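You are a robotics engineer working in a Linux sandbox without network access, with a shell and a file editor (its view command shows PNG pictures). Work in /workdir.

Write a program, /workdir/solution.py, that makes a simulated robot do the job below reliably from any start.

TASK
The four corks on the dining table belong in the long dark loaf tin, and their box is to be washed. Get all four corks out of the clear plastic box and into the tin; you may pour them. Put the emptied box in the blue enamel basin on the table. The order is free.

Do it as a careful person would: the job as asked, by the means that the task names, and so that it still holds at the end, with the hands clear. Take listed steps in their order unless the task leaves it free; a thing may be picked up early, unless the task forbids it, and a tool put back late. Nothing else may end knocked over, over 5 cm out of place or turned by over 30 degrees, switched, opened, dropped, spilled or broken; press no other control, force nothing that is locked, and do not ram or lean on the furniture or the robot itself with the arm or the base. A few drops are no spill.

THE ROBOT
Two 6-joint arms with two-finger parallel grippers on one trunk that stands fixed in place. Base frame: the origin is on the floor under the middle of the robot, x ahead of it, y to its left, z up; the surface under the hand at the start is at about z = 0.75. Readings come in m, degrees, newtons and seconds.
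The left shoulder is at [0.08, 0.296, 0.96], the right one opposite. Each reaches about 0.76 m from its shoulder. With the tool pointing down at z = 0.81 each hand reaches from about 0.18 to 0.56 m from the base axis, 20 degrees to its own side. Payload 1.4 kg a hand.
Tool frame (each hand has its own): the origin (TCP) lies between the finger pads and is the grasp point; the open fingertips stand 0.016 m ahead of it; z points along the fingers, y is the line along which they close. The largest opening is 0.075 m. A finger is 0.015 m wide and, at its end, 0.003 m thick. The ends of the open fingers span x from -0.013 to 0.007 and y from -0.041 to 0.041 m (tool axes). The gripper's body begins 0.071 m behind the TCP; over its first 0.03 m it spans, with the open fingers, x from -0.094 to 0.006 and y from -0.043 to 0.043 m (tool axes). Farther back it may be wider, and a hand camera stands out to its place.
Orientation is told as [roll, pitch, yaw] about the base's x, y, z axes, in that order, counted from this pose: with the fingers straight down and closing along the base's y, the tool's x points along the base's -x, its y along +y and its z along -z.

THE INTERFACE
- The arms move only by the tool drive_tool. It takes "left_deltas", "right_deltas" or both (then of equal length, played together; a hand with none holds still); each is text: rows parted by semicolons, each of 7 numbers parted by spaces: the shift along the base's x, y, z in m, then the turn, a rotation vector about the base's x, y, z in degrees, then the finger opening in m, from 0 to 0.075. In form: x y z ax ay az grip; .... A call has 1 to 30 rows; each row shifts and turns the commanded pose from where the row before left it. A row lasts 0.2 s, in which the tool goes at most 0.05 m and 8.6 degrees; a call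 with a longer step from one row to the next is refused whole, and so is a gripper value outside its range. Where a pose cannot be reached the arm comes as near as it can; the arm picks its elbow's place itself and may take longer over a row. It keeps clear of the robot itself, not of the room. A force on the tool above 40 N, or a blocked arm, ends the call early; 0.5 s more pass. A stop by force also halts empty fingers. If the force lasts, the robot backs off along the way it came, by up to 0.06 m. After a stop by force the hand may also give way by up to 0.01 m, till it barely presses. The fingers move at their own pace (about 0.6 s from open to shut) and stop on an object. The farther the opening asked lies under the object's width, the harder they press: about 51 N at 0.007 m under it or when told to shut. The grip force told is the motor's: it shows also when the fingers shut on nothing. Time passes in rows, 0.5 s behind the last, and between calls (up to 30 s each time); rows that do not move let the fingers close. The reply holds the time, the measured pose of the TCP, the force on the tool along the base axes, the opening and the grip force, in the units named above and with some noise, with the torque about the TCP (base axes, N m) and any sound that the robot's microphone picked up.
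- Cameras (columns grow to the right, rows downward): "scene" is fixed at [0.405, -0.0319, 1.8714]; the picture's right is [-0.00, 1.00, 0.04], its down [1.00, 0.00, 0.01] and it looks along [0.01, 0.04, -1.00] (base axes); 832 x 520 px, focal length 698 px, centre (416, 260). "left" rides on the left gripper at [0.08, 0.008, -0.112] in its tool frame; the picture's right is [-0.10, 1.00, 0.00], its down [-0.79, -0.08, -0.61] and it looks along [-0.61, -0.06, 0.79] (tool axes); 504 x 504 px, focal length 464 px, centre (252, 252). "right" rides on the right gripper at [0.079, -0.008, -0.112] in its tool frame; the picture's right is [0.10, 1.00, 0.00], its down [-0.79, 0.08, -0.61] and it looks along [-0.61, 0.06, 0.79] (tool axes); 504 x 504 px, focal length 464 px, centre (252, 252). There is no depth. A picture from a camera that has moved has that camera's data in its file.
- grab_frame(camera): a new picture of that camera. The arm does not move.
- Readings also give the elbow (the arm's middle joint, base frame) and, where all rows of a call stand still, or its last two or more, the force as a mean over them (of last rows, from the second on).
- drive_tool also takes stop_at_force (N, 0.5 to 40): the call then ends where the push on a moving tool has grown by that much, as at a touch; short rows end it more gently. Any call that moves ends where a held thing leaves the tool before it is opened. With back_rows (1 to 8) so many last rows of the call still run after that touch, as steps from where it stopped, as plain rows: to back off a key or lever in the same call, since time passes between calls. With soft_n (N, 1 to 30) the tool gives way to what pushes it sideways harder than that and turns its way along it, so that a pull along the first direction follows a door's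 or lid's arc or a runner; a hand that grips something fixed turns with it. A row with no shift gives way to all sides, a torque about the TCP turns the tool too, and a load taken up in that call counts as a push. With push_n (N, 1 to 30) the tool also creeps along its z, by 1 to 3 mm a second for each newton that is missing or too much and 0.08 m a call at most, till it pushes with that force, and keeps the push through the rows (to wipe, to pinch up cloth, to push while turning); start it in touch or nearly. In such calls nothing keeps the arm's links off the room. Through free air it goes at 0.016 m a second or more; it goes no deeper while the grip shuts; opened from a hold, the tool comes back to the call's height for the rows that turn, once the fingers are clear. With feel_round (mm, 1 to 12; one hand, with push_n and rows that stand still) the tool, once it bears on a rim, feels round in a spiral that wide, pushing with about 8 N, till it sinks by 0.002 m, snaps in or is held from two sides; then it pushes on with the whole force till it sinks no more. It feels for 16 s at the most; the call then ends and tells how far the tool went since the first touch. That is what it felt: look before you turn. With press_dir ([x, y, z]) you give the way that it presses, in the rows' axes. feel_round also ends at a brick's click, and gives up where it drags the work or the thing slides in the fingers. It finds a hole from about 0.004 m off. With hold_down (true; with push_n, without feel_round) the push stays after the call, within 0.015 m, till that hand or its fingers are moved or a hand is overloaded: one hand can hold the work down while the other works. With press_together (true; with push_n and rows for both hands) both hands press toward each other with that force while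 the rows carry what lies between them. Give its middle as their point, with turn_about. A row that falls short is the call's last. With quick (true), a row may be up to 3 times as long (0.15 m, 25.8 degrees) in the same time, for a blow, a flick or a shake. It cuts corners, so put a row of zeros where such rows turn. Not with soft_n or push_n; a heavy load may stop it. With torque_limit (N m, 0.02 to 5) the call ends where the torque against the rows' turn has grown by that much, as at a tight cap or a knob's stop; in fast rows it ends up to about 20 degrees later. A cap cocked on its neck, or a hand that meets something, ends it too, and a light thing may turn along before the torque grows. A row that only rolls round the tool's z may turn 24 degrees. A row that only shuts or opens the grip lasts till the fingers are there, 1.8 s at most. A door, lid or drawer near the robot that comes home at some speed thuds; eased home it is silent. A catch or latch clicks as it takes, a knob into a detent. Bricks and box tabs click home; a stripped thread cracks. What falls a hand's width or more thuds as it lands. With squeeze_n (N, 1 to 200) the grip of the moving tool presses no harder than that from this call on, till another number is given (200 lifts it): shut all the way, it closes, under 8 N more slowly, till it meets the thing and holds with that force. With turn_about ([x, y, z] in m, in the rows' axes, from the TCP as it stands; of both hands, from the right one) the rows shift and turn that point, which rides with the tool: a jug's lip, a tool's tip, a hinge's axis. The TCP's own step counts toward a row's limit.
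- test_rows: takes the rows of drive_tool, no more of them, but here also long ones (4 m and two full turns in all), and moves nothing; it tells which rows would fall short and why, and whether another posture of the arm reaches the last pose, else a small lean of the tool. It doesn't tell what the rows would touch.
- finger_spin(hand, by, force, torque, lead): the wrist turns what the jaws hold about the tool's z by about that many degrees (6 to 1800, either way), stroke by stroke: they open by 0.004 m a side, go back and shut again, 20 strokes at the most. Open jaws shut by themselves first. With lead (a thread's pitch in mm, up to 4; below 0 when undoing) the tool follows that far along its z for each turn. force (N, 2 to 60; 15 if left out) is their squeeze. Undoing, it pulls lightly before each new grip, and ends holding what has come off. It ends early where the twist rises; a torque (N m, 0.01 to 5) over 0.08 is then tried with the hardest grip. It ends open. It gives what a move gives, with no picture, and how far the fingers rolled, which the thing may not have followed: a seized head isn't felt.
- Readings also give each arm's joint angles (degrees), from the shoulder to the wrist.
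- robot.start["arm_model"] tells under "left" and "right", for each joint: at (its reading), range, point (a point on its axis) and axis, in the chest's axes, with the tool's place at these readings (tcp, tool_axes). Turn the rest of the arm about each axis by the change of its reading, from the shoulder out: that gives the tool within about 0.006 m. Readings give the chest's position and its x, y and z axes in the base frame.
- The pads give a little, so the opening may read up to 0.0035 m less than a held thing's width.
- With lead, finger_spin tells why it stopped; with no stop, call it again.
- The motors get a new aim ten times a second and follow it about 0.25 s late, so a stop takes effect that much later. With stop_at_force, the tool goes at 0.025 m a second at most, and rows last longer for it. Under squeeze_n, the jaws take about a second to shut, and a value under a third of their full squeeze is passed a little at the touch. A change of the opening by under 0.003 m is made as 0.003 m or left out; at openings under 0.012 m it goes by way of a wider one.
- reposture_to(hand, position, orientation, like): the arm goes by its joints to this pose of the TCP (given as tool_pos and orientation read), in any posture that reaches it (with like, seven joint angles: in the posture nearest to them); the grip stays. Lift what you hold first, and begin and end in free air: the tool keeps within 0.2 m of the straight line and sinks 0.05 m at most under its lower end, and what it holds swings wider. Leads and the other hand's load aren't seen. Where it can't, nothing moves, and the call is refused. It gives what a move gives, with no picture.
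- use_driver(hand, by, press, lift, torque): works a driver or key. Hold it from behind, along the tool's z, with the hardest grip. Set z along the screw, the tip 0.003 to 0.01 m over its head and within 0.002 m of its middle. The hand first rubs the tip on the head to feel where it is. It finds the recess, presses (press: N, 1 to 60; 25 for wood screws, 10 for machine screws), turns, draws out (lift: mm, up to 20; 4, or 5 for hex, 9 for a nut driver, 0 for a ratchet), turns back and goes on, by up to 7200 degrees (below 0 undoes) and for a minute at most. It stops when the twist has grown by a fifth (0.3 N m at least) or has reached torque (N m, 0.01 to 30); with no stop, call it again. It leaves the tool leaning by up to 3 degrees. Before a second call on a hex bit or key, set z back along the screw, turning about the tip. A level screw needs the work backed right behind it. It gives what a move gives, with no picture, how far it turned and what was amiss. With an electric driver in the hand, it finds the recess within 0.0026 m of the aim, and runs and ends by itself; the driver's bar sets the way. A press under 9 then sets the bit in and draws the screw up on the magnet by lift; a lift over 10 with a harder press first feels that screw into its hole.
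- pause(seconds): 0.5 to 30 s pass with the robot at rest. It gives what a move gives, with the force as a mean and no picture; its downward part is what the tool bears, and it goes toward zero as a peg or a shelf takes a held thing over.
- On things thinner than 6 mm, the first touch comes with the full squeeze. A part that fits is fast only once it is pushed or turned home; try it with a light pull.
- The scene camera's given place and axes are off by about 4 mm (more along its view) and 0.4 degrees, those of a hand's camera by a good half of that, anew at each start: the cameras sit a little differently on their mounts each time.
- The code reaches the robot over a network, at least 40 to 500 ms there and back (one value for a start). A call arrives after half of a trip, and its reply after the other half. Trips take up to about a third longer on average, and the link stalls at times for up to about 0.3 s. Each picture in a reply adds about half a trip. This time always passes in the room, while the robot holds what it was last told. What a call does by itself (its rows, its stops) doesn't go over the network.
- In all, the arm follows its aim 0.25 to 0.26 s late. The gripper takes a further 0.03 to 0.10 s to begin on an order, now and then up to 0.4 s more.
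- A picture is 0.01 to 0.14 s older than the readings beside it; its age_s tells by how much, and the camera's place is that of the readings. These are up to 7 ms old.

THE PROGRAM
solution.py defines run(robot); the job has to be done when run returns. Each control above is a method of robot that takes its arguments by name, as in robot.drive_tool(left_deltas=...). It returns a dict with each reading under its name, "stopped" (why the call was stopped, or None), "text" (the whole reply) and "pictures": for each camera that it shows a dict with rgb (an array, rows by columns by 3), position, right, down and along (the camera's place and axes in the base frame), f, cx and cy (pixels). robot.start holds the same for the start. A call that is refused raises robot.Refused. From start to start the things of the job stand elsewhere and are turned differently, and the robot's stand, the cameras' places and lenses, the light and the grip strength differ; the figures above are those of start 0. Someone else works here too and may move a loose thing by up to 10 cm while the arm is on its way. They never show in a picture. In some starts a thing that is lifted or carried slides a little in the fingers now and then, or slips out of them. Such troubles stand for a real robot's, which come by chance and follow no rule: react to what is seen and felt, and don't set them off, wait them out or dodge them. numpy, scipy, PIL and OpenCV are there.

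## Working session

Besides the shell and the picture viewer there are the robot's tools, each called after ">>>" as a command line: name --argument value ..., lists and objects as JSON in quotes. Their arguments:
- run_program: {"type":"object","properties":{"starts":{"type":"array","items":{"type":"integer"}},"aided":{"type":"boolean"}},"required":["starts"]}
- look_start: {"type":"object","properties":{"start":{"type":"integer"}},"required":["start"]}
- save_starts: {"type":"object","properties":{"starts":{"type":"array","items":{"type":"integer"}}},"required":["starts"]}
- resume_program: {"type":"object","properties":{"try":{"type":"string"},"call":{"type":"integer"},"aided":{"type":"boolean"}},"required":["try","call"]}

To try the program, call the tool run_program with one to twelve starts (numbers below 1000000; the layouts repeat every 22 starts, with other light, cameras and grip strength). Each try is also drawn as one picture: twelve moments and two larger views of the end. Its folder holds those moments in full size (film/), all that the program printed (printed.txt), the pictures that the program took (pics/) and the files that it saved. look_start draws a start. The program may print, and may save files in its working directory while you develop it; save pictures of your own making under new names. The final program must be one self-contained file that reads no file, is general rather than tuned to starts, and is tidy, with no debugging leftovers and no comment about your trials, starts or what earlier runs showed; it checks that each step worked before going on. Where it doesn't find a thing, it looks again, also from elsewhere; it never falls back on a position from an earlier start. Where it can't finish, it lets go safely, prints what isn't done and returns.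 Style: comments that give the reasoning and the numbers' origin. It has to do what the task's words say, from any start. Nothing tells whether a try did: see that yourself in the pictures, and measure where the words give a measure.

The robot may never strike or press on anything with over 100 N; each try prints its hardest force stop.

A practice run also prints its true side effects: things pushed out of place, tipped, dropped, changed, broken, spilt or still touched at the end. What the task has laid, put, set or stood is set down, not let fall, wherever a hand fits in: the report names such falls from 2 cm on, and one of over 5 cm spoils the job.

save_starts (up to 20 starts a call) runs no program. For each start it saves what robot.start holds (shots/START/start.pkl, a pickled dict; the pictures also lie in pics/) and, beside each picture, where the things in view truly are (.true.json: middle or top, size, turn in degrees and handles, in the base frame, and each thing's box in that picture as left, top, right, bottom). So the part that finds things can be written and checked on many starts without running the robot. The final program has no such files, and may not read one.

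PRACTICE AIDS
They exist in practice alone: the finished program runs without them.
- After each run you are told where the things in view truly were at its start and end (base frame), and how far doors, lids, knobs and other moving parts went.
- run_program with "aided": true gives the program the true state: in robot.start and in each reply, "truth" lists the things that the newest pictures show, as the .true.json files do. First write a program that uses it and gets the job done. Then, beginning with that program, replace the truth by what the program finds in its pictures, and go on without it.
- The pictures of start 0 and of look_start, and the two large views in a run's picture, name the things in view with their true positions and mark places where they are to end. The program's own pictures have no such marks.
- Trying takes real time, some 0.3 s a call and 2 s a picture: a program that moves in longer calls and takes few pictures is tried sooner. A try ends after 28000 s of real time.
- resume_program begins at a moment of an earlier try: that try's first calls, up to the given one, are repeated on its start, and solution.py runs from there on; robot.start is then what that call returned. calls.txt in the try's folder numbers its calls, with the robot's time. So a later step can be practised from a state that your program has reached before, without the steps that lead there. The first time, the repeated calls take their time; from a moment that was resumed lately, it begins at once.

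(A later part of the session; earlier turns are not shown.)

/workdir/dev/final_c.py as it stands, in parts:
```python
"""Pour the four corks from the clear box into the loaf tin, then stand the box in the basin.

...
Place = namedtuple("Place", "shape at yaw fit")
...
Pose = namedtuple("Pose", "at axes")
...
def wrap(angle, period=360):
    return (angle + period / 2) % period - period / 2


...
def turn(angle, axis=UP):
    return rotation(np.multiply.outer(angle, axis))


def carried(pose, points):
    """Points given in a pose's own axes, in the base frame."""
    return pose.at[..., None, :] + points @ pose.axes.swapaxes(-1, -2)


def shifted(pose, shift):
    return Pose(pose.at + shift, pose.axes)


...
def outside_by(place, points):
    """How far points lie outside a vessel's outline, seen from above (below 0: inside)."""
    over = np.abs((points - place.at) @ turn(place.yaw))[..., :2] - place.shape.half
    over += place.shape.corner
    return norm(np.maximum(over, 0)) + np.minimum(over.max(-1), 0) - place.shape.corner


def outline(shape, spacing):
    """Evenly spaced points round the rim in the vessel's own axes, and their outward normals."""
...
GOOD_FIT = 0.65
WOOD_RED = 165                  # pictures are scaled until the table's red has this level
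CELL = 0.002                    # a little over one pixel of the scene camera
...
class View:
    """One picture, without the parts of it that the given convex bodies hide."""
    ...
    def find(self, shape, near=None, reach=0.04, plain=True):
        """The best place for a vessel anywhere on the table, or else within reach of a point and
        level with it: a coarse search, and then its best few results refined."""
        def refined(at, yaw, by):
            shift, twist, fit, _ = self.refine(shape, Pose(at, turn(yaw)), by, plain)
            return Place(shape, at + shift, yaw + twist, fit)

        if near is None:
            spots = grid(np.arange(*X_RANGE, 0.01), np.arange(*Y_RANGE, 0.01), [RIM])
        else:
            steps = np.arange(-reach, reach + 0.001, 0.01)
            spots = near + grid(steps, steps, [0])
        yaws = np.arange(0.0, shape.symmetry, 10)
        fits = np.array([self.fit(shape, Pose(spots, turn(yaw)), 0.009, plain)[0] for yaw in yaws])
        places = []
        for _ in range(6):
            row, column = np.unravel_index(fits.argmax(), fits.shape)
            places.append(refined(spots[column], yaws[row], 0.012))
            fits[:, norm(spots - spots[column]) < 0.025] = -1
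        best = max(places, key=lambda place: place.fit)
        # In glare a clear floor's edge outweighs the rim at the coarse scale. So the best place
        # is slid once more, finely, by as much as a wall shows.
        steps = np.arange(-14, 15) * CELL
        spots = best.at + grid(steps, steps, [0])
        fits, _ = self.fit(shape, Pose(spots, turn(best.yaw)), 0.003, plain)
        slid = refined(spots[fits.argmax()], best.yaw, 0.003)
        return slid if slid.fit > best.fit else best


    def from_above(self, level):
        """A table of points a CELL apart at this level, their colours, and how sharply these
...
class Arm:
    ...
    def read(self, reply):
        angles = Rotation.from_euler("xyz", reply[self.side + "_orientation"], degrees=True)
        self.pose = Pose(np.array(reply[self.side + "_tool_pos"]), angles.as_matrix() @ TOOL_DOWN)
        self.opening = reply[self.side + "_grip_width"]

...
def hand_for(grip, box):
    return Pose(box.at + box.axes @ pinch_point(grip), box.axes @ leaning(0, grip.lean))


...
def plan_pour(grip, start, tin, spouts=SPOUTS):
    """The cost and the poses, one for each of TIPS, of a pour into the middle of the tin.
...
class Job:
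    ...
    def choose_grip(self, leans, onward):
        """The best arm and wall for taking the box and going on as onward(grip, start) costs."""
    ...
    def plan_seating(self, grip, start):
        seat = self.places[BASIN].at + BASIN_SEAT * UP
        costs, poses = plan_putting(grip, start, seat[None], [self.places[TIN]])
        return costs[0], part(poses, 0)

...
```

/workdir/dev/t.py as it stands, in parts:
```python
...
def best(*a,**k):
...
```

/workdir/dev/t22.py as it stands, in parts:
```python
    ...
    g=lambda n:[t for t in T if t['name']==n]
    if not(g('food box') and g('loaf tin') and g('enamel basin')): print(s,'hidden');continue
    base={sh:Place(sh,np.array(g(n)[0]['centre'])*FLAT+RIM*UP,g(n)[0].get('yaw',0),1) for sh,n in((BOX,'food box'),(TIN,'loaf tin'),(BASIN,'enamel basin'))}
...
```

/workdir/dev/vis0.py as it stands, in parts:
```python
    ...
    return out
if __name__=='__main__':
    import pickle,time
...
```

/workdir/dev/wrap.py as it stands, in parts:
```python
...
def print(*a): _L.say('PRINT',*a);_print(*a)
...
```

View /workdir/runs/033_start95000/film.png

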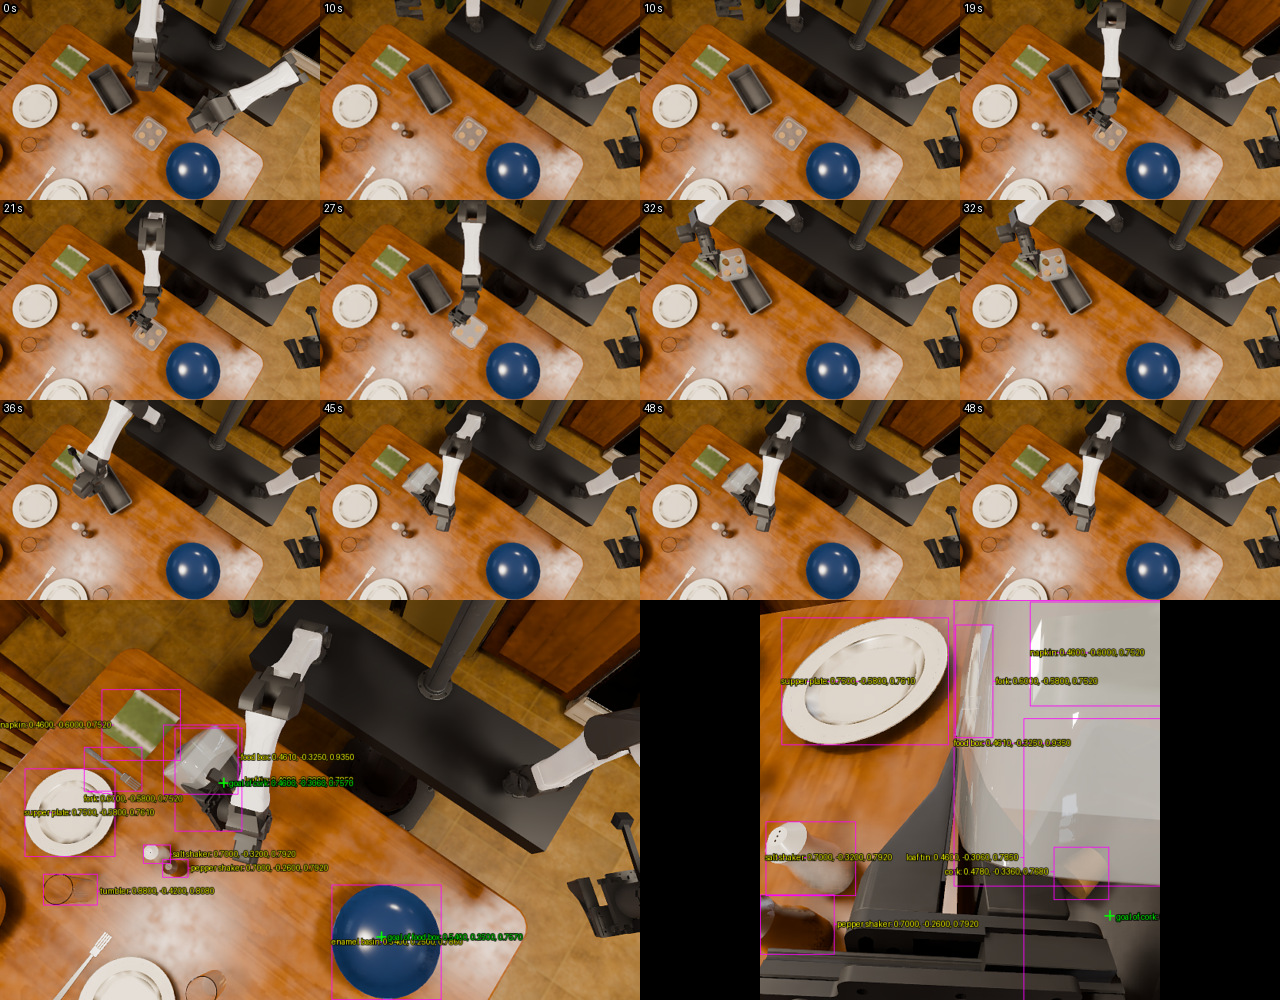

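```bash
cd /workdir && md5sum solution.py && cat > dev/t32.py <<'E'
import pickle,glob,sys,numpy as np
sys.path.insert(0,'dev')
import final_c as S
for f in sorted(glob.glob('runs/03[34]_start*/peeks.pkl'),key=lambda f:f.split('start')[1]):
    P=pickle.load(open(f,'rb'));s=int(f.split('start')[1].split('/')[0]);d=P[0]
    b=[t for t in d['truth'] if t['name']=='food box'][0]
    at,ax=d['held'];c=at-0.035*ax[:,2]
    print(s,'L%02d'%(s%22),'foot over rim %+3.0f'%((b['foot_top_z'][0]-0.82)*1000),'true tilt',b['tilt'],'read tilt %.1f'%np.degrees(np.arccos(ax[2,2])),
      'aim z %.0f read z %.0f'%(d['aim'][0][2]*1000,d['pose'][0][2]*1000),'true-read',((np.array(b['centre'])-c)*1000).round(),'box',b['centre'],'opening',d['opening'])
E
python dev/t32.py; grep -v "^        T\|pic \|= find\|corks_in" runs/033_start95002/log.txt | cut -c1-200; grep -n "LIFT" dev/final_c.py; head -40 dev/scan2.py
```

```text
8fe98035132ef0699dcca676fb6b7c47  solution.py
94996 L00 foot over rim +12 true tilt 7 read tilt 1.2 aim z 912 read z 910 true-read [  2.  -6. -11.] box [0.477, -0.305, 0.878] opening 0.0022
94997 L01 foot over rim +44 true tilt 3 read tilt 1.0 aim z 912 read z 914 true-read [-4. -1. 12.] box [0.406, -0.43, 0.904] opening 0.0022
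94998 L02 foot over rim +41 true tilt 3 read tilt 1.1 aim z 912 read z 912 true-read [1. 5. 9.] box [0.378, -0.312, 0.899] opening 0.0021
94999 L03 foot over rim +25 true tilt 2 read tilt 0.9 aim z 912 read z 905 true-read [ 2.  1. -0.] box [0.395, -0.181, 0.883] opening 0.0021
95000 L04 foot over rim +28 true tilt 2 read tilt 1.0 aim z 912 read z 911 true-read [-0.  0. -4.] box [0.424, -0.422, 0.885] opening 0.0021
95001 L05 foot over rim +31 true tilt 2 read tilt 1.1 aim z 912 read z 909 true-read [2. 3. 1.] box [0.359, -0.322, 0.889] opening 0.0022
95002 L06 foot over rim  +3 true tilt 9 read tilt 1.2 aim z 912 read z 905 true-read [ -1.  11. -13.] box [0.375, -0.124, 0.871] opening 0.0021
95003 L07 foot over rim +43 true tilt 2 read tilt 1.1 aim z 912 read z 912 true-read [ 10. -10.  11.] box [0.427, -0.183, 0.901] opening 0.0022
95004 L08 foot over rim +17 true tilt 5 read tilt 1.0 aim z 912 read z 905 true-read [-3. 11. -5.] box [0.397, -0.223, 0.879] opening 0.002
95005 L09 foot over rim +32 true tilt 6 read tilt 0.9 aim z 912 read z 905 true-read [-10.  -1.  11.] box [0.348, -0.093, 0.894] opening 0.0021
95006 L10 foot over rim +29 true tilt 3 read tilt 0.8 aim z 912 read z 905 true-read [-4.  3.  5.] box [0.292, -0.057, 0.889] opening 0.0022
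95007 L11 foot over rim +26 true tilt 2 read tilt 1.4 aim z 912 read z 904 true-read [-3.  3.  1.] box [0.375, -0.068, 0.884] opening 0.0021
95008 L12 foot over rim +44 true tilt 3 read tilt 1.1 aim z 912 read z 911 true-read [ 5. 13. 15.] box [0.314, -0.262, 0.904] opening 0.0022
95009 L13 foot over rim +27 true tilt 2 read tilt 0.9 aim z 912 read z 907 true-read [-6. -0.  1.] box [0.4, -0.263, 0.886] opening 0.0022
95010 L14 foot over rim +32 true tilt 2 read tilt 1.2 aim z 912 read z 911 true-read [1. 6. 2.] box [0.395, -0.396, 0.891] opening 0.0022
95011 L15 foot over rim +28 true tilt 3 read tilt 1.0 aim z 912 read z 909 true-read [ 1.  5. -1.] box [0.364, -0.336, 0.886] opening 0.0022
95012 L16 foot over rim +39 true tilt 1 read tilt 1.1 aim z 912 read z 912 true-read [ 7. 10.  5.] box [0.397, -0.402, 0.895] opening 0.002
95013 L17 foot over rim +28 true tilt 2 read tilt 1.2 aim z 912 read z 906 true-read [8. 1. 1.] box [0.339, -0.098, 0.885] opening 0.0019
95014 L18 foot over rim +27 true tilt 2 read tilt 1.2 aim z 912 read z 904 true-read [-2. -1.  2.] box [0.345, -0.018, 0.884] opening 0.0021
95015 L19 foot over rim +40 true tilt 1 read tilt 1.1 aim z 912 read z 911 true-read [1. 2. 7.] box [0.455, -0.208, 0.896] opening 0.002
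95016 L20 foot over rim +10 true tilt 6 read tilt 1.1 aim z 912 read z 906 true-read [  6.   6. -11.] box [0.338, -0.076, 0.873] opening 0.002
95017 L21 foot over rim +34 true tilt 1 read tilt 0.9 aim z 912 read z 904 true-read [ 4. -2.  8.] box [0.403, -0.127, 0.89] opening 0.0021
  4.8 r free_hands/park/travel [ 221 -491 1019] F [1.8, -0.5, 0.7] w 0.075   
  9.7 l free_hands/park/travel [ 219  490 1021] F [2.8, 1.3, 1.9] w 0.075   
      = choose_grip grip(right yaw 0 side -1 lean 60)
 18.9 r pour/take_box/travel [442  75 920] F [-2.3, -6.6, -0.4] w 0.0601   
 19.9 r pour/take_box/travel [431  96 918] F [-2.7, -3.8, -1.0] w 0.0601   
 21.2 r pour/take_box [434 100 889] F [-0.6, 0.7, 2.2] w 0.0601   
 23.6 r pour/take_box/settle [432 101 806] F [-0.1, 0.5, 1.4] w 0.0601   
      = settle [ 0 -2  1]
 25.3 r pour/take_box [432 101 806] F [-0.7, -0.9, 1.3] w 0.03   
 26.6 r pour/take_box [432 101 806] F [-0.8, -2.1, 2.3] w 0.012   
 28.1 r pour/take_box [435  96 812] F [0.6, 1.5, 4.7] w 0.0027   
 30.1 r pour/take_box [431  95 903] F [1.9, 1.4, -2.1] w 0.0021   
 33.0 r pour/travel [426 -94 905] F [-1.8, -1.9, -1.2] w 0.0021   
 37.2 r pour/_tip2 [ 459 -161  955] F [0.0, 0.6, 1.4] w 0.0021   
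 44.4 r pour/_tip2 [ 483 -231  932] F [-8.4, 3.9, 0.4] w 0.0021  ['heard: thud'] 
 46.3 r pour/_tip2 [ 484 -236  929] F [-3.8, 3.3, 0.4] w 0.0021   
 49.8 r pour/_tip2 [ 485 -235  931] F [-3.9, 2.5, 0.1] w 0.0021   
516:LIFT = 0.11
561:    heights = 0.024 + (LIFT - 0.029) * np.maximum(np.cos(np.radians(TIPS)), 0)
736:            arm.rise(RIM + LIFT)
748:                up = shifted(down, LIFT * UP)
771:            arm.travel(shifted(down, LIFT * UP), STRADDLE)
777:            arm.rise(down.at[2] + LIFT + 0.005)
789:        arm.drive(shifted(down, LIFT * UP), pace=0.7)
809:        arm.rise(RIM + LIFT)
829:        grip.arm.rise(RIM + LIFT - 0.02)
832:            grip.arm.travel(shifted(down, LIFT * UP))
894:            arm.travel(shifted(down, (LIFT - BASIN_SEAT) * UP))
import sys,pickle;sys.path[:0]=['dev','.']
exec(''.join(open('src/%s.py'%n).read() for n in('a_head','b_vision','c_corks','d_arm','e_job')))
class Rb: start=pickle.load(open('shots/3/start.pkl','rb'))
a=Arm(Rb,'right');H=np.arange(0,360,5.)
for lean in(45,60,70):
  for dl in(0,15,25,35,45,65,90,135,180):
    s='lean %d dl %3d'%(lean,dl)
    for side in(1,-1):
        g=Grip(a,0,side,lean);sp=turn(side*dl)[:,0];lip=np.array([.047*np.sign(round(sp[0],3)),.047*np.sign(round(sp[1],3)),0])+.018*sp
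        ok=np.ones(len(H),bool)
        for th in(112,120,128):
            ax=turn(H)@turn(th,np.cross(UP,sp));P=hand_for(g,Pose(np.array([.44,-.3,.84])-.03*turn(H)@sp-ax@lip,ax));ok&=a.room(P,floor=RIM+.012)>4
        s+=' | '+''.join('#' if o else '.' for o in np.roll(ok,side*dl//5+36)[::2])
    print(s)
```

```bash
cd /workdir && cat > dev/t33.py <<'E'
import pickle,glob,sys,numpy as np
from multiprocessing import Pool
sys.path.insert(0,'dev')
import final_c as S
files=sorted(glob.glob('runs/03[34]_start*/peeks.pkl'))
def case(a):
    f,seed,lift=a
    S.LIFT=lift
    log=pickle.load(open(f.replace('peeks','log'),'rb'))[0]
    class R: start=pickle.load(open('shots/3/start.pkl','rb'))
    j=S.Job(R)
    for arm in j.arms: arm.aim=arm.pose=arm.rest
    j.overview=S.View(log['pictures']['scene'],[])
    T={t['name']:t for t in log['truth']}
    for sh,n in((S.BOX,'food box'),(S.TIN,'loaf tin'),(S.BASIN,'enamel basin')):
        j.places[sh]=S.Place(sh,np.array([*T[n]['centre'][:2],S.RIM]),T[n]['yaw'],1)
    if seed:
        rng=np.random.default_rng(seed*1000+files.index(f));sh=(S.BOX,S.TIN,S.BASIN)[seed%3]
        for _ in range(100):
            an=rng.uniform(0,360);p=j.places[sh];q=p._replace(at=p.at+S.turn(an)[:,0]*rng.uniform(.05,.1),yaw=p.yaw+rng.uniform(-20,20))
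            rim=S.carried(S.Pose(q.at,S.turn(q.yaw)),S.outline(sh,.01)[0])
            if q.at[0]>0.31 and all(S.outside_by(o,rim).min()>.01 for k,o in j.places.items() if k is not sh): j.places[sh]=q;break
    g=j.choose_grip(S.POUR_LEANS,lambda *s:S.plan_pour(*s,j.places[S.TIN])[0])
    cp=np.inf
    if g:
        b=j.places[S.BOX];up=S.shifted(S.hand_for(g,S.Pose(b.at,S.turn(g.yaw))),lift*S.UP);cp=S.plan_pour(g,up,j.places[S.TIN])[0]
    if j.places[S.BOX].at[1]>-1: j.places[S.BOX]=j.places[S.BOX]._replace(at=j.places[S.BOX].at+np.clip(S.BETWEEN_ARMS-j.places[S.BOX].at,-.05,.05)*[1,0,0])
    h=j.choose_grip(S.CARRY_LEANS,lambda *s:j.plan_seating(*s)[0])
    return (g and (g.arm.side,round(S.wrap(g.yaw)),g.side)),cp,(h and (h.arm.side,round(S.wrap(h.yaw)),h.side,h.lean))
if __name__=='__main__':
    res={}
    with Pool(4) as p:
        for lift in(0.11,0.125):
            A=[(f,s,lift) for s in range(7) for f in files];res[lift]=p.map(case,A)
            r=res[lift];print(lift,'plain: no pour',sum(not x[0] for x in r[:22]),'no seat',sum(not x[2] for x in r[:22]),'max cost %.1f'%max(x[1] for x in r[:22]),
              '| shoved (%d): no pour'%len(r[22:]),sum(not x[0] for x in r[22:]),'wide spout',sum(20<x[1]<1e9 for x in r[22:]),'no seat',sum(not x[2] for x in r[22:]),flush=True)
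    for a,b in zip(res[0.11][:22],res[0.125][:22]): print(a[0],'%.2f'%a[1],a[2],'->',b[0],'%.2f'%b[1],b[2],'' if (a[0],a[2])==(b[0],b[2]) else '*')
E
nproc; OMP_NUM_THREADS=1 timeout 560 python dev/t33.py; sed -n 508,520p dev/final_c.py
```

```text
2
0.11 plain: no pour 0 no seat 0 max cost 0.2 | shoved (132): no pour 2 wide spout 0 no seat 0
0.125 plain: no pour 0 no seat 0 max cost 0.3 | shoved (132): no pour 2 wide spout 1 no seat 0
('right', 90, np.int64(-1)) 0.25 ('left', 0, np.int64(-1), np.int64(50)) -> ('right', 90, np.int64(-1)) 0.25 ('left', 0, np.int64(-1), np.int64(50)) 
('right', 0, np.int64(1)) 0.24 ('left', 0, np.int64(-1), np.int64(50)) -> ('right', 0, np.int64(1)) 0.24 ('left', 0, np.int64(-1), np.int64(50)) 
('right', 0, np.int64(1)) 0.24 ('left', 0, np.int64(1), np.int64(50)) -> ('right', 0, np.int64(1)) 0.24 ('left', 0, np.int64(1), np.int64(50)) 
('right', 0, np.int64(-1)) 0.24 ('left', 0, np.int64(-1), np.int64(50)) -> ('right', 0, np.int64(-1)) 0.24 ('left', 0, np.int64(-1), np.int64(50)) 
('right', 0, np.int64(1)) 0.24 ('left', 0, np.int64(1), np.int64(50)) -> ('right', 0, np.int64(1)) 0.24 ('left', 0, np.int64(1), np.int64(50)) 
('right', 90, np.int64(1)) 0.24 ('left', -90, np.int64(1), np.int64(30)) -> ('right', 90, np.int64(1)) 0.24 ('left', -90, np.int64(1), np.int64(30)) 
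('right', 0, np.int64(-1)) 0.24 ('left', 0, np.int64(-1), np.int64(50)) -> ('right', 0, np.int64(-1)) 0.24 ('left', 0, np.int64(-1), np.int64(50)) 
('right', 90, np.int64(-1)) 0.24 ('left', 0, np.int64(1), np.int64(50)) -> ('right', 90, np.int64(-1)) 0.24 ('left', 0, np.int64(1), np.int64(50)) 
('right', 0, np.int64(-1)) 0.24 ('left', 0, np.int64(-1), np.int64(50)) -> ('right', 0, np.int64(-1)) 0.24 ('left', 0, np.int64(-1), np.int64(50)) 
('right', 0, np.int64(-1)) 0.24 ('left', 0, np.int64(-1), np.int64(30)) -> ('right', 0, np.int64(-1)) 0.24 ('left', 0, np.int64(-1), np.int64(30)) 
('right', 90, np.int64(1)) 0.24 ('left', 0, np.int64(-1), np.int64(50)) -> ('right', 0, np.int64(-1)) 0.25 ('left', 0, np.int64(-1), np.int64(50)) *
('right', 0, np.int64(-1)) 0.24 ('left', 0, np.int64(-1), np.int64(50)) -> ('right', 0, np.int64(-1)) 0.24 ('left', 0, np.int64(-1), np.int64(50)) 
('right', 0, np.int64(1)) 0.24 ('left', 0, np.int64(1), np.int64(50)) -> ('right', 0, np.int64(1)) 0.24 ('left', 0, np.int64(1), np.int64(50)) 
('right', 90, np.int64(1)) 0.24 ('left', -90, np.int64(1), np.int64(30)) -> ('right', 90, np.int64(1)) 0.25 ('left', -90, np.int64(1), np.int64(30)) 
('right', 0, np.int64(-1)) 0.24 ('left', 0, np.int64(-1), np.int64(50)) -> ('right', 0, np.int64(-1)) 0.24 ('left', 0, np.int64(-1), np.int64(50)) 
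('right', 0, np.int64(1)) 0.24 ('left', 0, np.int64(1), np.int64(50)) -> ('right', 0, np.int64(1)) 0.24 ('left', 0, np.int64(1), np.int64(50)) 
('right', 90, np.int64(1)) 0.24 ('left', 0, np.int64(1), np.int64(50)) -> ('right', 90, np.int64(1)) 0.24 ('left', 0, np.int64(1), np.int64(50)) 
('right', 0, np.int64(-1)) 0.24 ('left', -90, np.int64(1), np.int64(30)) -> ('right', 0, np.int64(-1)) 0.24 ('left', -90, np.int64(1), np.int64(30)) 
('right', 0, np.int64(-1)) 0.25 ('left', 0, np.int64(-1), np.int64(30)) -> ('right', 0, np.int64(-1)) 0.26 ('left', 0, np.int64(-1), np.int64(30)) 
('right', 0, np.int64(-1)) 0.24 ('left', 0, np.int64(-1), np.int64(50)) -> ('right', 0, np.int64(-1)) 0.25 ('left', 0, np.int64(-1), np.int64(50)) 
('right', 0, np.int64(-1)) 0.24 ('left', -90, np.int64(1), np.int64(30)) -> ('right', 0, np.int64(-1)) 0.24 ('left', -90, np.int64(1), np.int64(30)) 
('right', 0, np.int64(-1)) 0.24 ('left', 0, np.int64(-1), np.int64(50)) -> ('right', 0, np.int64(-1)) 0.24 ('left', 0, np.int64(-1), np.int64(50)) 
# ---------------------------------------------------------------------------- planning

# The pinched wall runs along the box's x, with the box on the hand's left (side 1) or right (-1).
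Grip = namedtuple("Grip", "arm yaw side lean")
# Camera and readings together can be off by 22 mm; this opening still straddles the wall then.
STRADDLE = 0.06
WALL = (0.001, 0.006)           # the pinched wall reads 2 to 3 mm, fingers shut on nothing 0
# The box is carried with its foot 4 cm over the rims; lag and sag take half of that.
LIFT = 0.11
HOVER = 0.075                   # the fingers and the hand's camera are clear of all rims here
# Cork slides on plastic at a slope of 17 to 36 degrees, that is at a tip of 107 to 126.
TIPS = np.linspace(0, 126, 17)
LAST_SAFE_TIP = 10              # up to this one of TIPS the wall still slopes back into the box
```

```bash
cd /workdir && python - <<'E'
s=open('dev/final_c.py').read()
old='''# The box is carried with its foot 4 cm over the rims; lag and sag take half of that.
LIFT = 0.11
'''
new='''# The box is carried with its foot 5.5 cm over the rims. Lag and sag take up to 2 cm of that, and
# a box that sits 9 degrees askew in the fingers droops by 2 cm more at its far side.
LIFT = 0.125
'''
assert s.count(old)==1
s=s.replace(old,new)
old="        return slid if slid.fit > best.fit else best\n\n\n    def from_above"
assert s.count(old)==1
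s=s.replace(old,old.replace("\n\n\n","\n\n"))
open('dev/final_d.py','w').write(s)
E
diff dev/final_c.py dev/final_d.py; cp dev/final_d.py solution.py && python -c "import solution" && md5sum solution.py && awk 'length>100' solution.py
```

```text
264d263
< 
515,516c514,516
< # The box is carried with its foot 4 cm over the rims; lag and sag take half of that.
< LIFT = 0.11
---
> # The box is carried with its foot 5.5 cm over the rims. Lag and sag take up to 2 cm of that, and
> # a box that sits 9 degrees askew in the fingers droops by 2 cm more at its far side.
> LIFT = 0.125
f74c4af6918b4386b73f30ea7b8c085c  solution.py
```

>>> run_program --starts '[99000,99001,99002,99003,99004,99005,99006,99007,99008,99009,99010]'

```text
start 99000: the program ran to its end; ended at 110 s after 49 calls; force stops 0; side effects: none; picture: runs/035_start99000/film.png
truly, at the start (base frame, m): cork middle [0.5, 0.06, 0.768], turned 90.0 degrees; loaf tin middle [0.476, -0.185, 0.785], turned 49.0 degrees; cork middle [0.5, 0.12, 0.768], turned 90.0 degrees; cork middle [0.44, 0.06, 0.768], turned 90.0 degrees; cork middle [0.44, 0.12, 0.768], turned 90.0 degrees; food box middle [0.47, 0.09, 0.785], turned 90.0 degrees; enamel basin middle [0.49, 0.35, 0.786], turned 90.0 degrees
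truly, at the end (base frame, m): cork middle [0.449, -0.205, 0.768], turned -55.0 degrees; loaf tin middle [0.476, -0.185, 0.785], turned 49.0 degrees; cork middle [0.509, -0.18, 0.768], turned -71.0 degrees; cork middle [0.428, -0.258, 0.768], turned 85.0 degrees; cork middle [0.489, -0.213, 0.768], turned 5.0 degrees; food box middle [0.489, 0.355, 0.809], turned 92.0 degrees; enamel basin middle [0.49, 0.35, 0.786], turned 90.0 degrees; napkin middle [0.41, -0.5, 0.752], its own corners [[0.486, -0.577, 0.751], [0.487, -0.57, 0.752], [0.482, -0.572, 0.753], [0.48, -0.573, 0.754]], 26% lying open; fork middle [0.55, -0.48, 0.752], turned 90.0 degrees
Done: the corks are in the tin and the box is in the basin.

start 99001: the program ran to its end; ended at 107 s after 47 calls; force stops 0; side effects: none; picture: runs/035_start99001/film.png
truly, at the start (base frame, m): cork middle [0.55, -0.04, 0.768], turned 90.0 degrees; loaf tin middle [0.444, -0.312, 0.785], turned 9.0 degrees; cork middle [0.55, 0.02, 0.768], turned 90.0 degrees; cork middle [0.49, -0.04, 0.768], turned 90.0 degrees; cork middle [0.49, 0.02, 0.768], turned 90.0 degrees; food box middle [0.52, -0.01, 0.785], turned 90.0 degrees; enamel basin middle [0.54, 0.25, 0.786], turned 90.0 degrees
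truly, at the end (base frame, m): cork middle [0.391, -0.332, 0.768], turned 131.0 degrees; loaf tin middle [0.444, -0.312, 0.785], turned 9.0 degrees; cork middle [0.506, -0.329, 0.768], turned -99.0 degrees; cork middle [0.359, -0.332, 0.768], turned 162.0 degrees; cork middle [0.501, -0.271, 0.768], turned -89.0 degrees; food box middle [0.537, 0.247, 0.809], turned 90.0 degrees; enamel basin middle [0.54, 0.25, 0.786], turned 90.0 degrees; napkin middle [0.46, -0.6, 0.752], its own corners [[0.536, -0.677, 0.751], [0.537, -0.67, 0.752], [0.532, -0.672, 0.753], [0.53, -0.673, 0.754]], 26% lying open
Done: the corks are in the tin and the box is in the basin.

start 99002: the program ran to its end; ended at 114 s after 50 calls; force stops 0; side effects: none; picture: runs/035_start99002/film.png
truly, at the start (base frame, m): cork middle [0.5, 0.01, 0.768], turned 90.0 degrees; loaf tin middle [0.383, -0.192, 0.785], turned -161.0 degrees; cork middle [0.5, 0.07, 0.768], turned 90.0 degrees; cork middle [0.44, 0.01, 0.768], turned 90.0 degrees; cork middle [0.44, 0.07, 0.768], turned 90.0 degrees; food box middle [0.47, 0.04, 0.785], turned 90.0 degrees; enamel basin middle [0.49, 0.3, 0.786], turned 90.0 degrees; pepper shaker middle [0.65, -0.21, 0.792], turned 90.0 degrees; salt shaker middle [0.65, -0.27, 0.792], turned 90.0 degrees
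truly, at the end (base frame, m): cork middle [0.353, -0.175, 0.768], turned -10.0 degrees; loaf tin middle [0.383, -0.192, 0.785], turned -161.0 degrees; cork middle [0.445, -0.204, 0.768], turned 129.0 degrees; cork middle [0.302, -0.239, 0.768], turned 167.0 degrees; cork middle [0.308, -0.208, 0.768], turned 105.0 degrees; food box middle [0.495, 0.296, 0.809], turned 92.0 degrees; enamel basin middle [0.49, 0.3, 0.786], turned 90.0 degrees; napkin middle [0.41, -0.55, 0.752], its own corners [[0.486, -0.627, 0.751], [0.487, -0.62, 0.752], [0.481, -0.622, 0.753], [0.48, -0.623, 0.754]], 26% lying open; fork middle [0.55, -0.53, 0.752], turned 90.0 degrees
Done: the corks are in the tin and the box is in the basin.

start 99003: the program ran to its end; ended at 105 s after 47 calls; force stops 0; side effects: none; picture: runs/035_start99003/film.png
truly, at the start (base frame, m): cork middle [0.5, 0.01, 0.768], turned 90.0 degrees; loaf tin middle [0.432, -0.296, 0.785], turned 91.0 degrees; cork middle [0.5, 0.07, 0.768], turned 90.0 degrees; cork middle [0.44, 0.01, 0.768], turned 90.0 degrees; cork middle [0.44, 0.07, 0.768], turned 90.0 degrees; food box middle [0.47, 0.04, 0.785], turned 90.0 degrees; enamel basin middle [0.49, 0.3, 0.786], turned 90.0 degrees
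truly, at the end (base frame, m): cork middle [0.41, -0.298, 0.768], turned 102.0 degrees; loaf tin middle [0.432, -0.296, 0.785], turned 91.0 degrees; cork middle [0.41, -0.235, 0.768], turned -52.0 degrees; cork middle [0.438, -0.288, 0.768], turned 102.0 degrees; cork middle [0.403, -0.206, 0.768], turned 159.0 degrees; food box middle [0.486, 0.303, 0.809], turned 90.0 degrees; enamel basin middle [0.49, 0.3, 0.786], turned 90.0 degrees; napkin middle [0.41, -0.55, 0.752], its own corners [[0.486, -0.627, 0.751], [0.487, -0.62, 0.752], [0.482, -0.622, 0.753], [0.48, -0.623, 0.754]], 26% lying open; fork middle [0.55, -0.53, 0.752], turned 90.0 degrees
Done: the corks are in the tin and the box is in the basin.

start 99004: the program ran to its end; ended at 104 s after 47 calls; force stops 0; side effects: none; picture: runs/035_start99004/film.png
truly, at the start (base frame, m): cork middle [0.55, -0.04, 0.768], turned 90.0 degrees; loaf tin middle [0.46, -0.306, 0.785], turned -111.0 degrees; cork middle [0.55, 0.02, 0.768], turned 90.0 degrees; cork middle [0.49, -0.04, 0.768], turned 90.0 degrees; cork middle [0.49, 0.02, 0.768], turned 90.0 degrees; food box middle [0.52, -0.01, 0.785], turned 90.0 degrees; enamel basin middle [0.54, 0.25, 0.786], turned 90.0 degrees
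truly, at the end (base frame, m): cork middle [0.508, -0.264, 0.768], turned -15.0 degrees; loaf tin middle [0.46, -0.306, 0.785], turned -111.0 degrees; cork middle [0.468, -0.28, 0.768], turned 163.0 degrees; cork middle [0.52, -0.236, 0.768], turned 67.0 degrees; cork middle [0.492, -0.223, 0.768], turned 18.0 degrees; food box middle [0.537, 0.242, 0.809], turned 90.0 degrees; enamel basin middle [0.54, 0.25, 0.786], turned 90.0 degrees; napkin middle [0.46, -0.6, 0.752], its own corners [[0.536, -0.677, 0.751], [0.537, -0.67, 0.752], [0.532, -0.672, 0.753], [0.53, -0.673, 0.754]], 26% lying open
Done: the corks are in the tin and the box is in the basin.

start 99005: the program ran to its end; ended at 102 s after 46 calls; force stops 0; side effects: none; picture: runs/035_start99005/film.png
truly, at the start (base frame, m): cork middle [0.5, 0.01, 0.768], turned 90.0 degrees; loaf tin middle [0.362, -0.2, 0.785], turned 38.0 degrees; cork middle [0.5, 0.07, 0.768], turned 90.0 degrees; cork middle [0.44, 0.01, 0.768], turned 90.0 degrees; cork middle [0.44, 0.07, 0.768], turned 90.0 degrees; food box middle [0.47, 0.04, 0.785], turned 90.0 degrees; enamel basin middle [0.49, 0.3, 0.786], turned 90.0 degrees
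truly, at the end (base frame, m): cork middle [0.43, -0.138, 0.768], turned 46.0 degrees; loaf tin middle [0.362, -0.2, 0.785], turned 38.0 degrees; cork middle [0.428, -0.184, 0.768], turned 174.0 degrees; cork middle [0.358, -0.208, 0.768], turned -173.0 degrees; cork middle [0.32, -0.21, 0.768], turned -12.0 degrees; food box middle [0.489, 0.305, 0.809], turned 99.0 degrees; enamel basin middle [0.49, 0.3, 0.786], turned 90.0 degrees; napkin middle [0.41, -0.55, 0.752], its own corners [[0.486, -0.627, 0.751], [0.487, -0.62, 0.752], [0.482, -0.622, 0.753], [0.48, -0.623, 0.754]], 26% lying open; fork middle [0.55, -0.53, 0.752], turned 90.0 degrees
Done: the corks are in the tin and the box is in the basin.

start 99006: the program ran to its end; ended at 106 s after 46 calls; force stops 0; side effects: none; picture: runs/035_start99006/film.png
truly, at the start (base frame, m): cork middle [0.45, 0.01, 0.768], turned 90.0 degrees; loaf tin middle [0.424, -0.242, 0.785], turned -122.0 degrees; cork middle [0.45, 0.07, 0.768], turned 90.0 degrees; cork middle [0.39, 0.01, 0.768], turned 90.0 degrees; cork middle [0.39, 0.07, 0.768], turned 90.0 degrees; food box middle [0.42, 0.04, 0.785], turned 90.0 degrees; enamel basin middle [0.44, 0.3, 0.786], turned 90.0 degrees; pepper shaker middle [0.6, -0.21, 0.792], turned 90.0 degrees
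truly, at the end (base frame, m): cork middle [0.47, -0.205, 0.768], turned 125.0 degrees; loaf tin middle [0.424, -0.242, 0.785], turned -122.0 degrees; cork middle [0.411, -0.243, 0.768], turned 151.0 degrees; cork middle [0.442, -0.221, 0.768], turned -156.0 degrees; cork middle [0.377, -0.264, 0.768], turned -143.0 degrees; food box middle [0.447, 0.296, 0.809], turned 89.0 degrees; enamel basin middle [0.44, 0.3, 0.786], turned 90.0 degrees; napkin middle [0.36, -0.55, 0.752], its own corners [[0.436, -0.627, 0.751], [0.437, -0.62, 0.752], [0.431, -0.622, 0.753], [0.43, -0.623, 0.754]], 26% lying open; fork middle [0.5, -0.53, 0.752], turned 90.0 degrees
Done: the corks are in the tin and the box is in the basin.

start 99007: the program ran to its end; ended at 108 s after 49 calls; force stops 0; side effects: none; picture: runs/035_start99007/film.png
truly, at the start (base frame, m): cork middle [0.55, 0.06, 0.768], turned 90.0 degrees; loaf tin middle [0.46, -0.287, 0.785], turned 177.0 degrees; cork middle [0.55, 0.12, 0.768], turned 90.0 degrees; cork middle [0.49, 0.06, 0.768], turned 90.0 degrees; cork middle [0.49, 0.12, 0.768], turned 90.0 degrees; food box middle [0.52, 0.09, 0.785], turned 90.0 degrees; enamel basin middle [0.54, 0.35, 0.786], turned 90.0 degrees
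truly, at the end (base frame, m): cork middle [0.387, -0.306, 0.768], turned 116.0 degrees; loaf tin middle [0.46, -0.287, 0.785], turned 177.0 degrees; cork middle [0.439, -0.283, 0.768], turned 57.0 degrees; cork middle [0.458, -0.315, 0.768], turned 140.0 degrees; cork middle [0.545, -0.281, 0.768], turned 96.0 degrees; food box middle [0.537, 0.357, 0.809], turned 89.0 degrees; enamel basin middle [0.54, 0.35, 0.786], turned 90.0 degrees; napkin middle [0.46, -0.5, 0.752], its own corners [[0.536, -0.577, 0.751], [0.537, -0.57, 0.752], [0.531, -0.572, 0.753], [0.53, -0.573, 0.754]], 26% lying open
Done: the corks are in the tin and the box is in the basin.

start 99008: the program ran to its end; ended at 113 s after 47 calls; force stops 0; side effects: none; picture: runs/035_start99008/film.png
truly, at the start (base frame, m): cork middle [0.5, -0.04, 0.768], turned 90.0 degrees; loaf tin middle [0.409, -0.361, 0.785], turned -60.0 degrees; cork middle [0.5, 0.02, 0.768], turned 90.0 degrees; cork middle [0.44, -0.04, 0.768], turned 90.0 degrees; cork middle [0.44, 0.02, 0.768], turned 90.0 degrees; food box middle [0.47, -0.01, 0.785], turned 90.0 degrees; enamel basin middle [0.49, 0.25, 0.786], turned 90.0 degrees
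truly, at the end (base frame, m): cork middle [0.406, -0.413, 0.768], turned 116.0 degrees; loaf tin middle [0.409, -0.361, 0.785], turned -60.0 degrees; cork middle [0.383, -0.364, 0.768], turned 120.0 degrees; cork middle [0.468, -0.396, 0.768], turned 38.0 degrees; cork middle [0.442, -0.445, 0.768], turned 22.0 degrees; food box middle [0.489, 0.245, 0.809], turned 90.0 degrees; enamel basin middle [0.49, 0.25, 0.786], turned 90.0 degrees; napkin middle [0.41, -0.6, 0.752], its own corners [[0.486, -0.677, 0.751], [0.487, -0.67, 0.752], [0.482, -0.672, 0.753], [0.48, -0.673, 0.754]], 26% lying open; fork middle [0.55, -0.58, 0.752], turned 90.0 degrees
Done: the corks are in the tin and the box is in the basin.

start 99009: the program ran to its end; ended at 110 s after 49 calls; force stops 0; side effects: none; picture: runs/035_start99009/film.png
truly, at the start (base frame, m): cork middle [0.45, 0.01, 0.768], turned 90.0 degrees; loaf tin middle [0.413, -0.2, 0.785], turned 52.0 degrees; cork middle [0.45, 0.07, 0.768], turned 90.0 degrees; cork middle [0.39, 0.01, 0.768], turned 90.0 degrees; cork middle [0.39, 0.07, 0.768], turned 90.0 degrees; food box middle [0.42, 0.04, 0.785], turned 90.0 degrees; enamel basin middle [0.44, 0.3, 0.786], turned 90.0 degrees; pepper shaker middle [0.6, -0.21, 0.792], turned 90.0 degrees; salt shaker middle [0.6, -0.27, 0.792], turned 90.0 degrees
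truly, at the end (base frame, m): cork middle [0.42, -0.24, 0.773], turned 168.0 degrees; loaf tin middle [0.413, -0.2, 0.785], turned 52.0 degrees; cork middle [0.452, -0.2, 0.768], turned 41.0 degrees; cork middle [0.394, -0.256, 0.772], turned -154.0 degrees; cork middle [0.374, -0.285, 0.768], turned 101.0 degrees; food box middle [0.438, 0.307, 0.809], turned 100.0 degrees; enamel basin middle [0.44, 0.301, 0.786], turned 89.0 degrees; napkin middle [0.36, -0.55, 0.752], its own corners [[0.436, -0.627, 0.751], [0.437, -0.62, 0.752], [0.431, -0.622, 0.753], [0.43, -0.623, 0.754]], 26% lying open; fork middle [0.5, -0.53, 0.752], turned 90.0 degrees
Done: the corks are in the tin and the box is in the basin.

start 99010: the program ran to its end; ended at 128 s after 48 calls; force stops 0; side effects: none; picture: runs/035_start99010/film.png
truly, at the start (base frame, m): cork middle [0.5, 0.06, 0.768], turned 90.0 degrees; loaf tin middle [0.363, -0.153, 0.785], turned -122.0 degrees; cork middle [0.5, 0.12, 0.768], turned 90.0 degrees; cork middle [0.44, 0.06, 0.768], turned 90.0 degrees; cork middle [0.44, 0.12, 0.768], turned 90.0 degrees; food box middle [0.47, 0.09, 0.785], turned 90.0 degrees; enamel basin middle [0.49, 0.35, 0.786], turned 90.0 degrees
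truly, at the end (base frame, m): cork middle [0.396, -0.078, 0.768], turned 26.0 degrees; loaf tin middle [0.363, -0.153, 0.785], turned -122.0 degrees; cork middle [0.357, -0.2, 0.768], turned 177.0 degrees; cork middle [0.371, -0.09, 0.768], turned 20.0 degrees; cork middle [0.349, -0.164, 0.768], turned 121.0 degrees; food box middle [0.486, 0.35, 0.809], turned 115.0 degrees; enamel basin middle [0.49, 0.35, 0.786], turned 90.0 degrees; napkin middle [0.41, -0.5, 0.752], its own corners [[0.486, -0.577, 0.751], [0.487, -0.57, 0.752], [0.481, -0.572, 0.753], [0.48, -0.573, 0.754]], 26% lying open; fork middle [0.55, -0.48, 0.752], turned 90.0 degrees
Done: the corks are in the tin and the box is in the basin.
```

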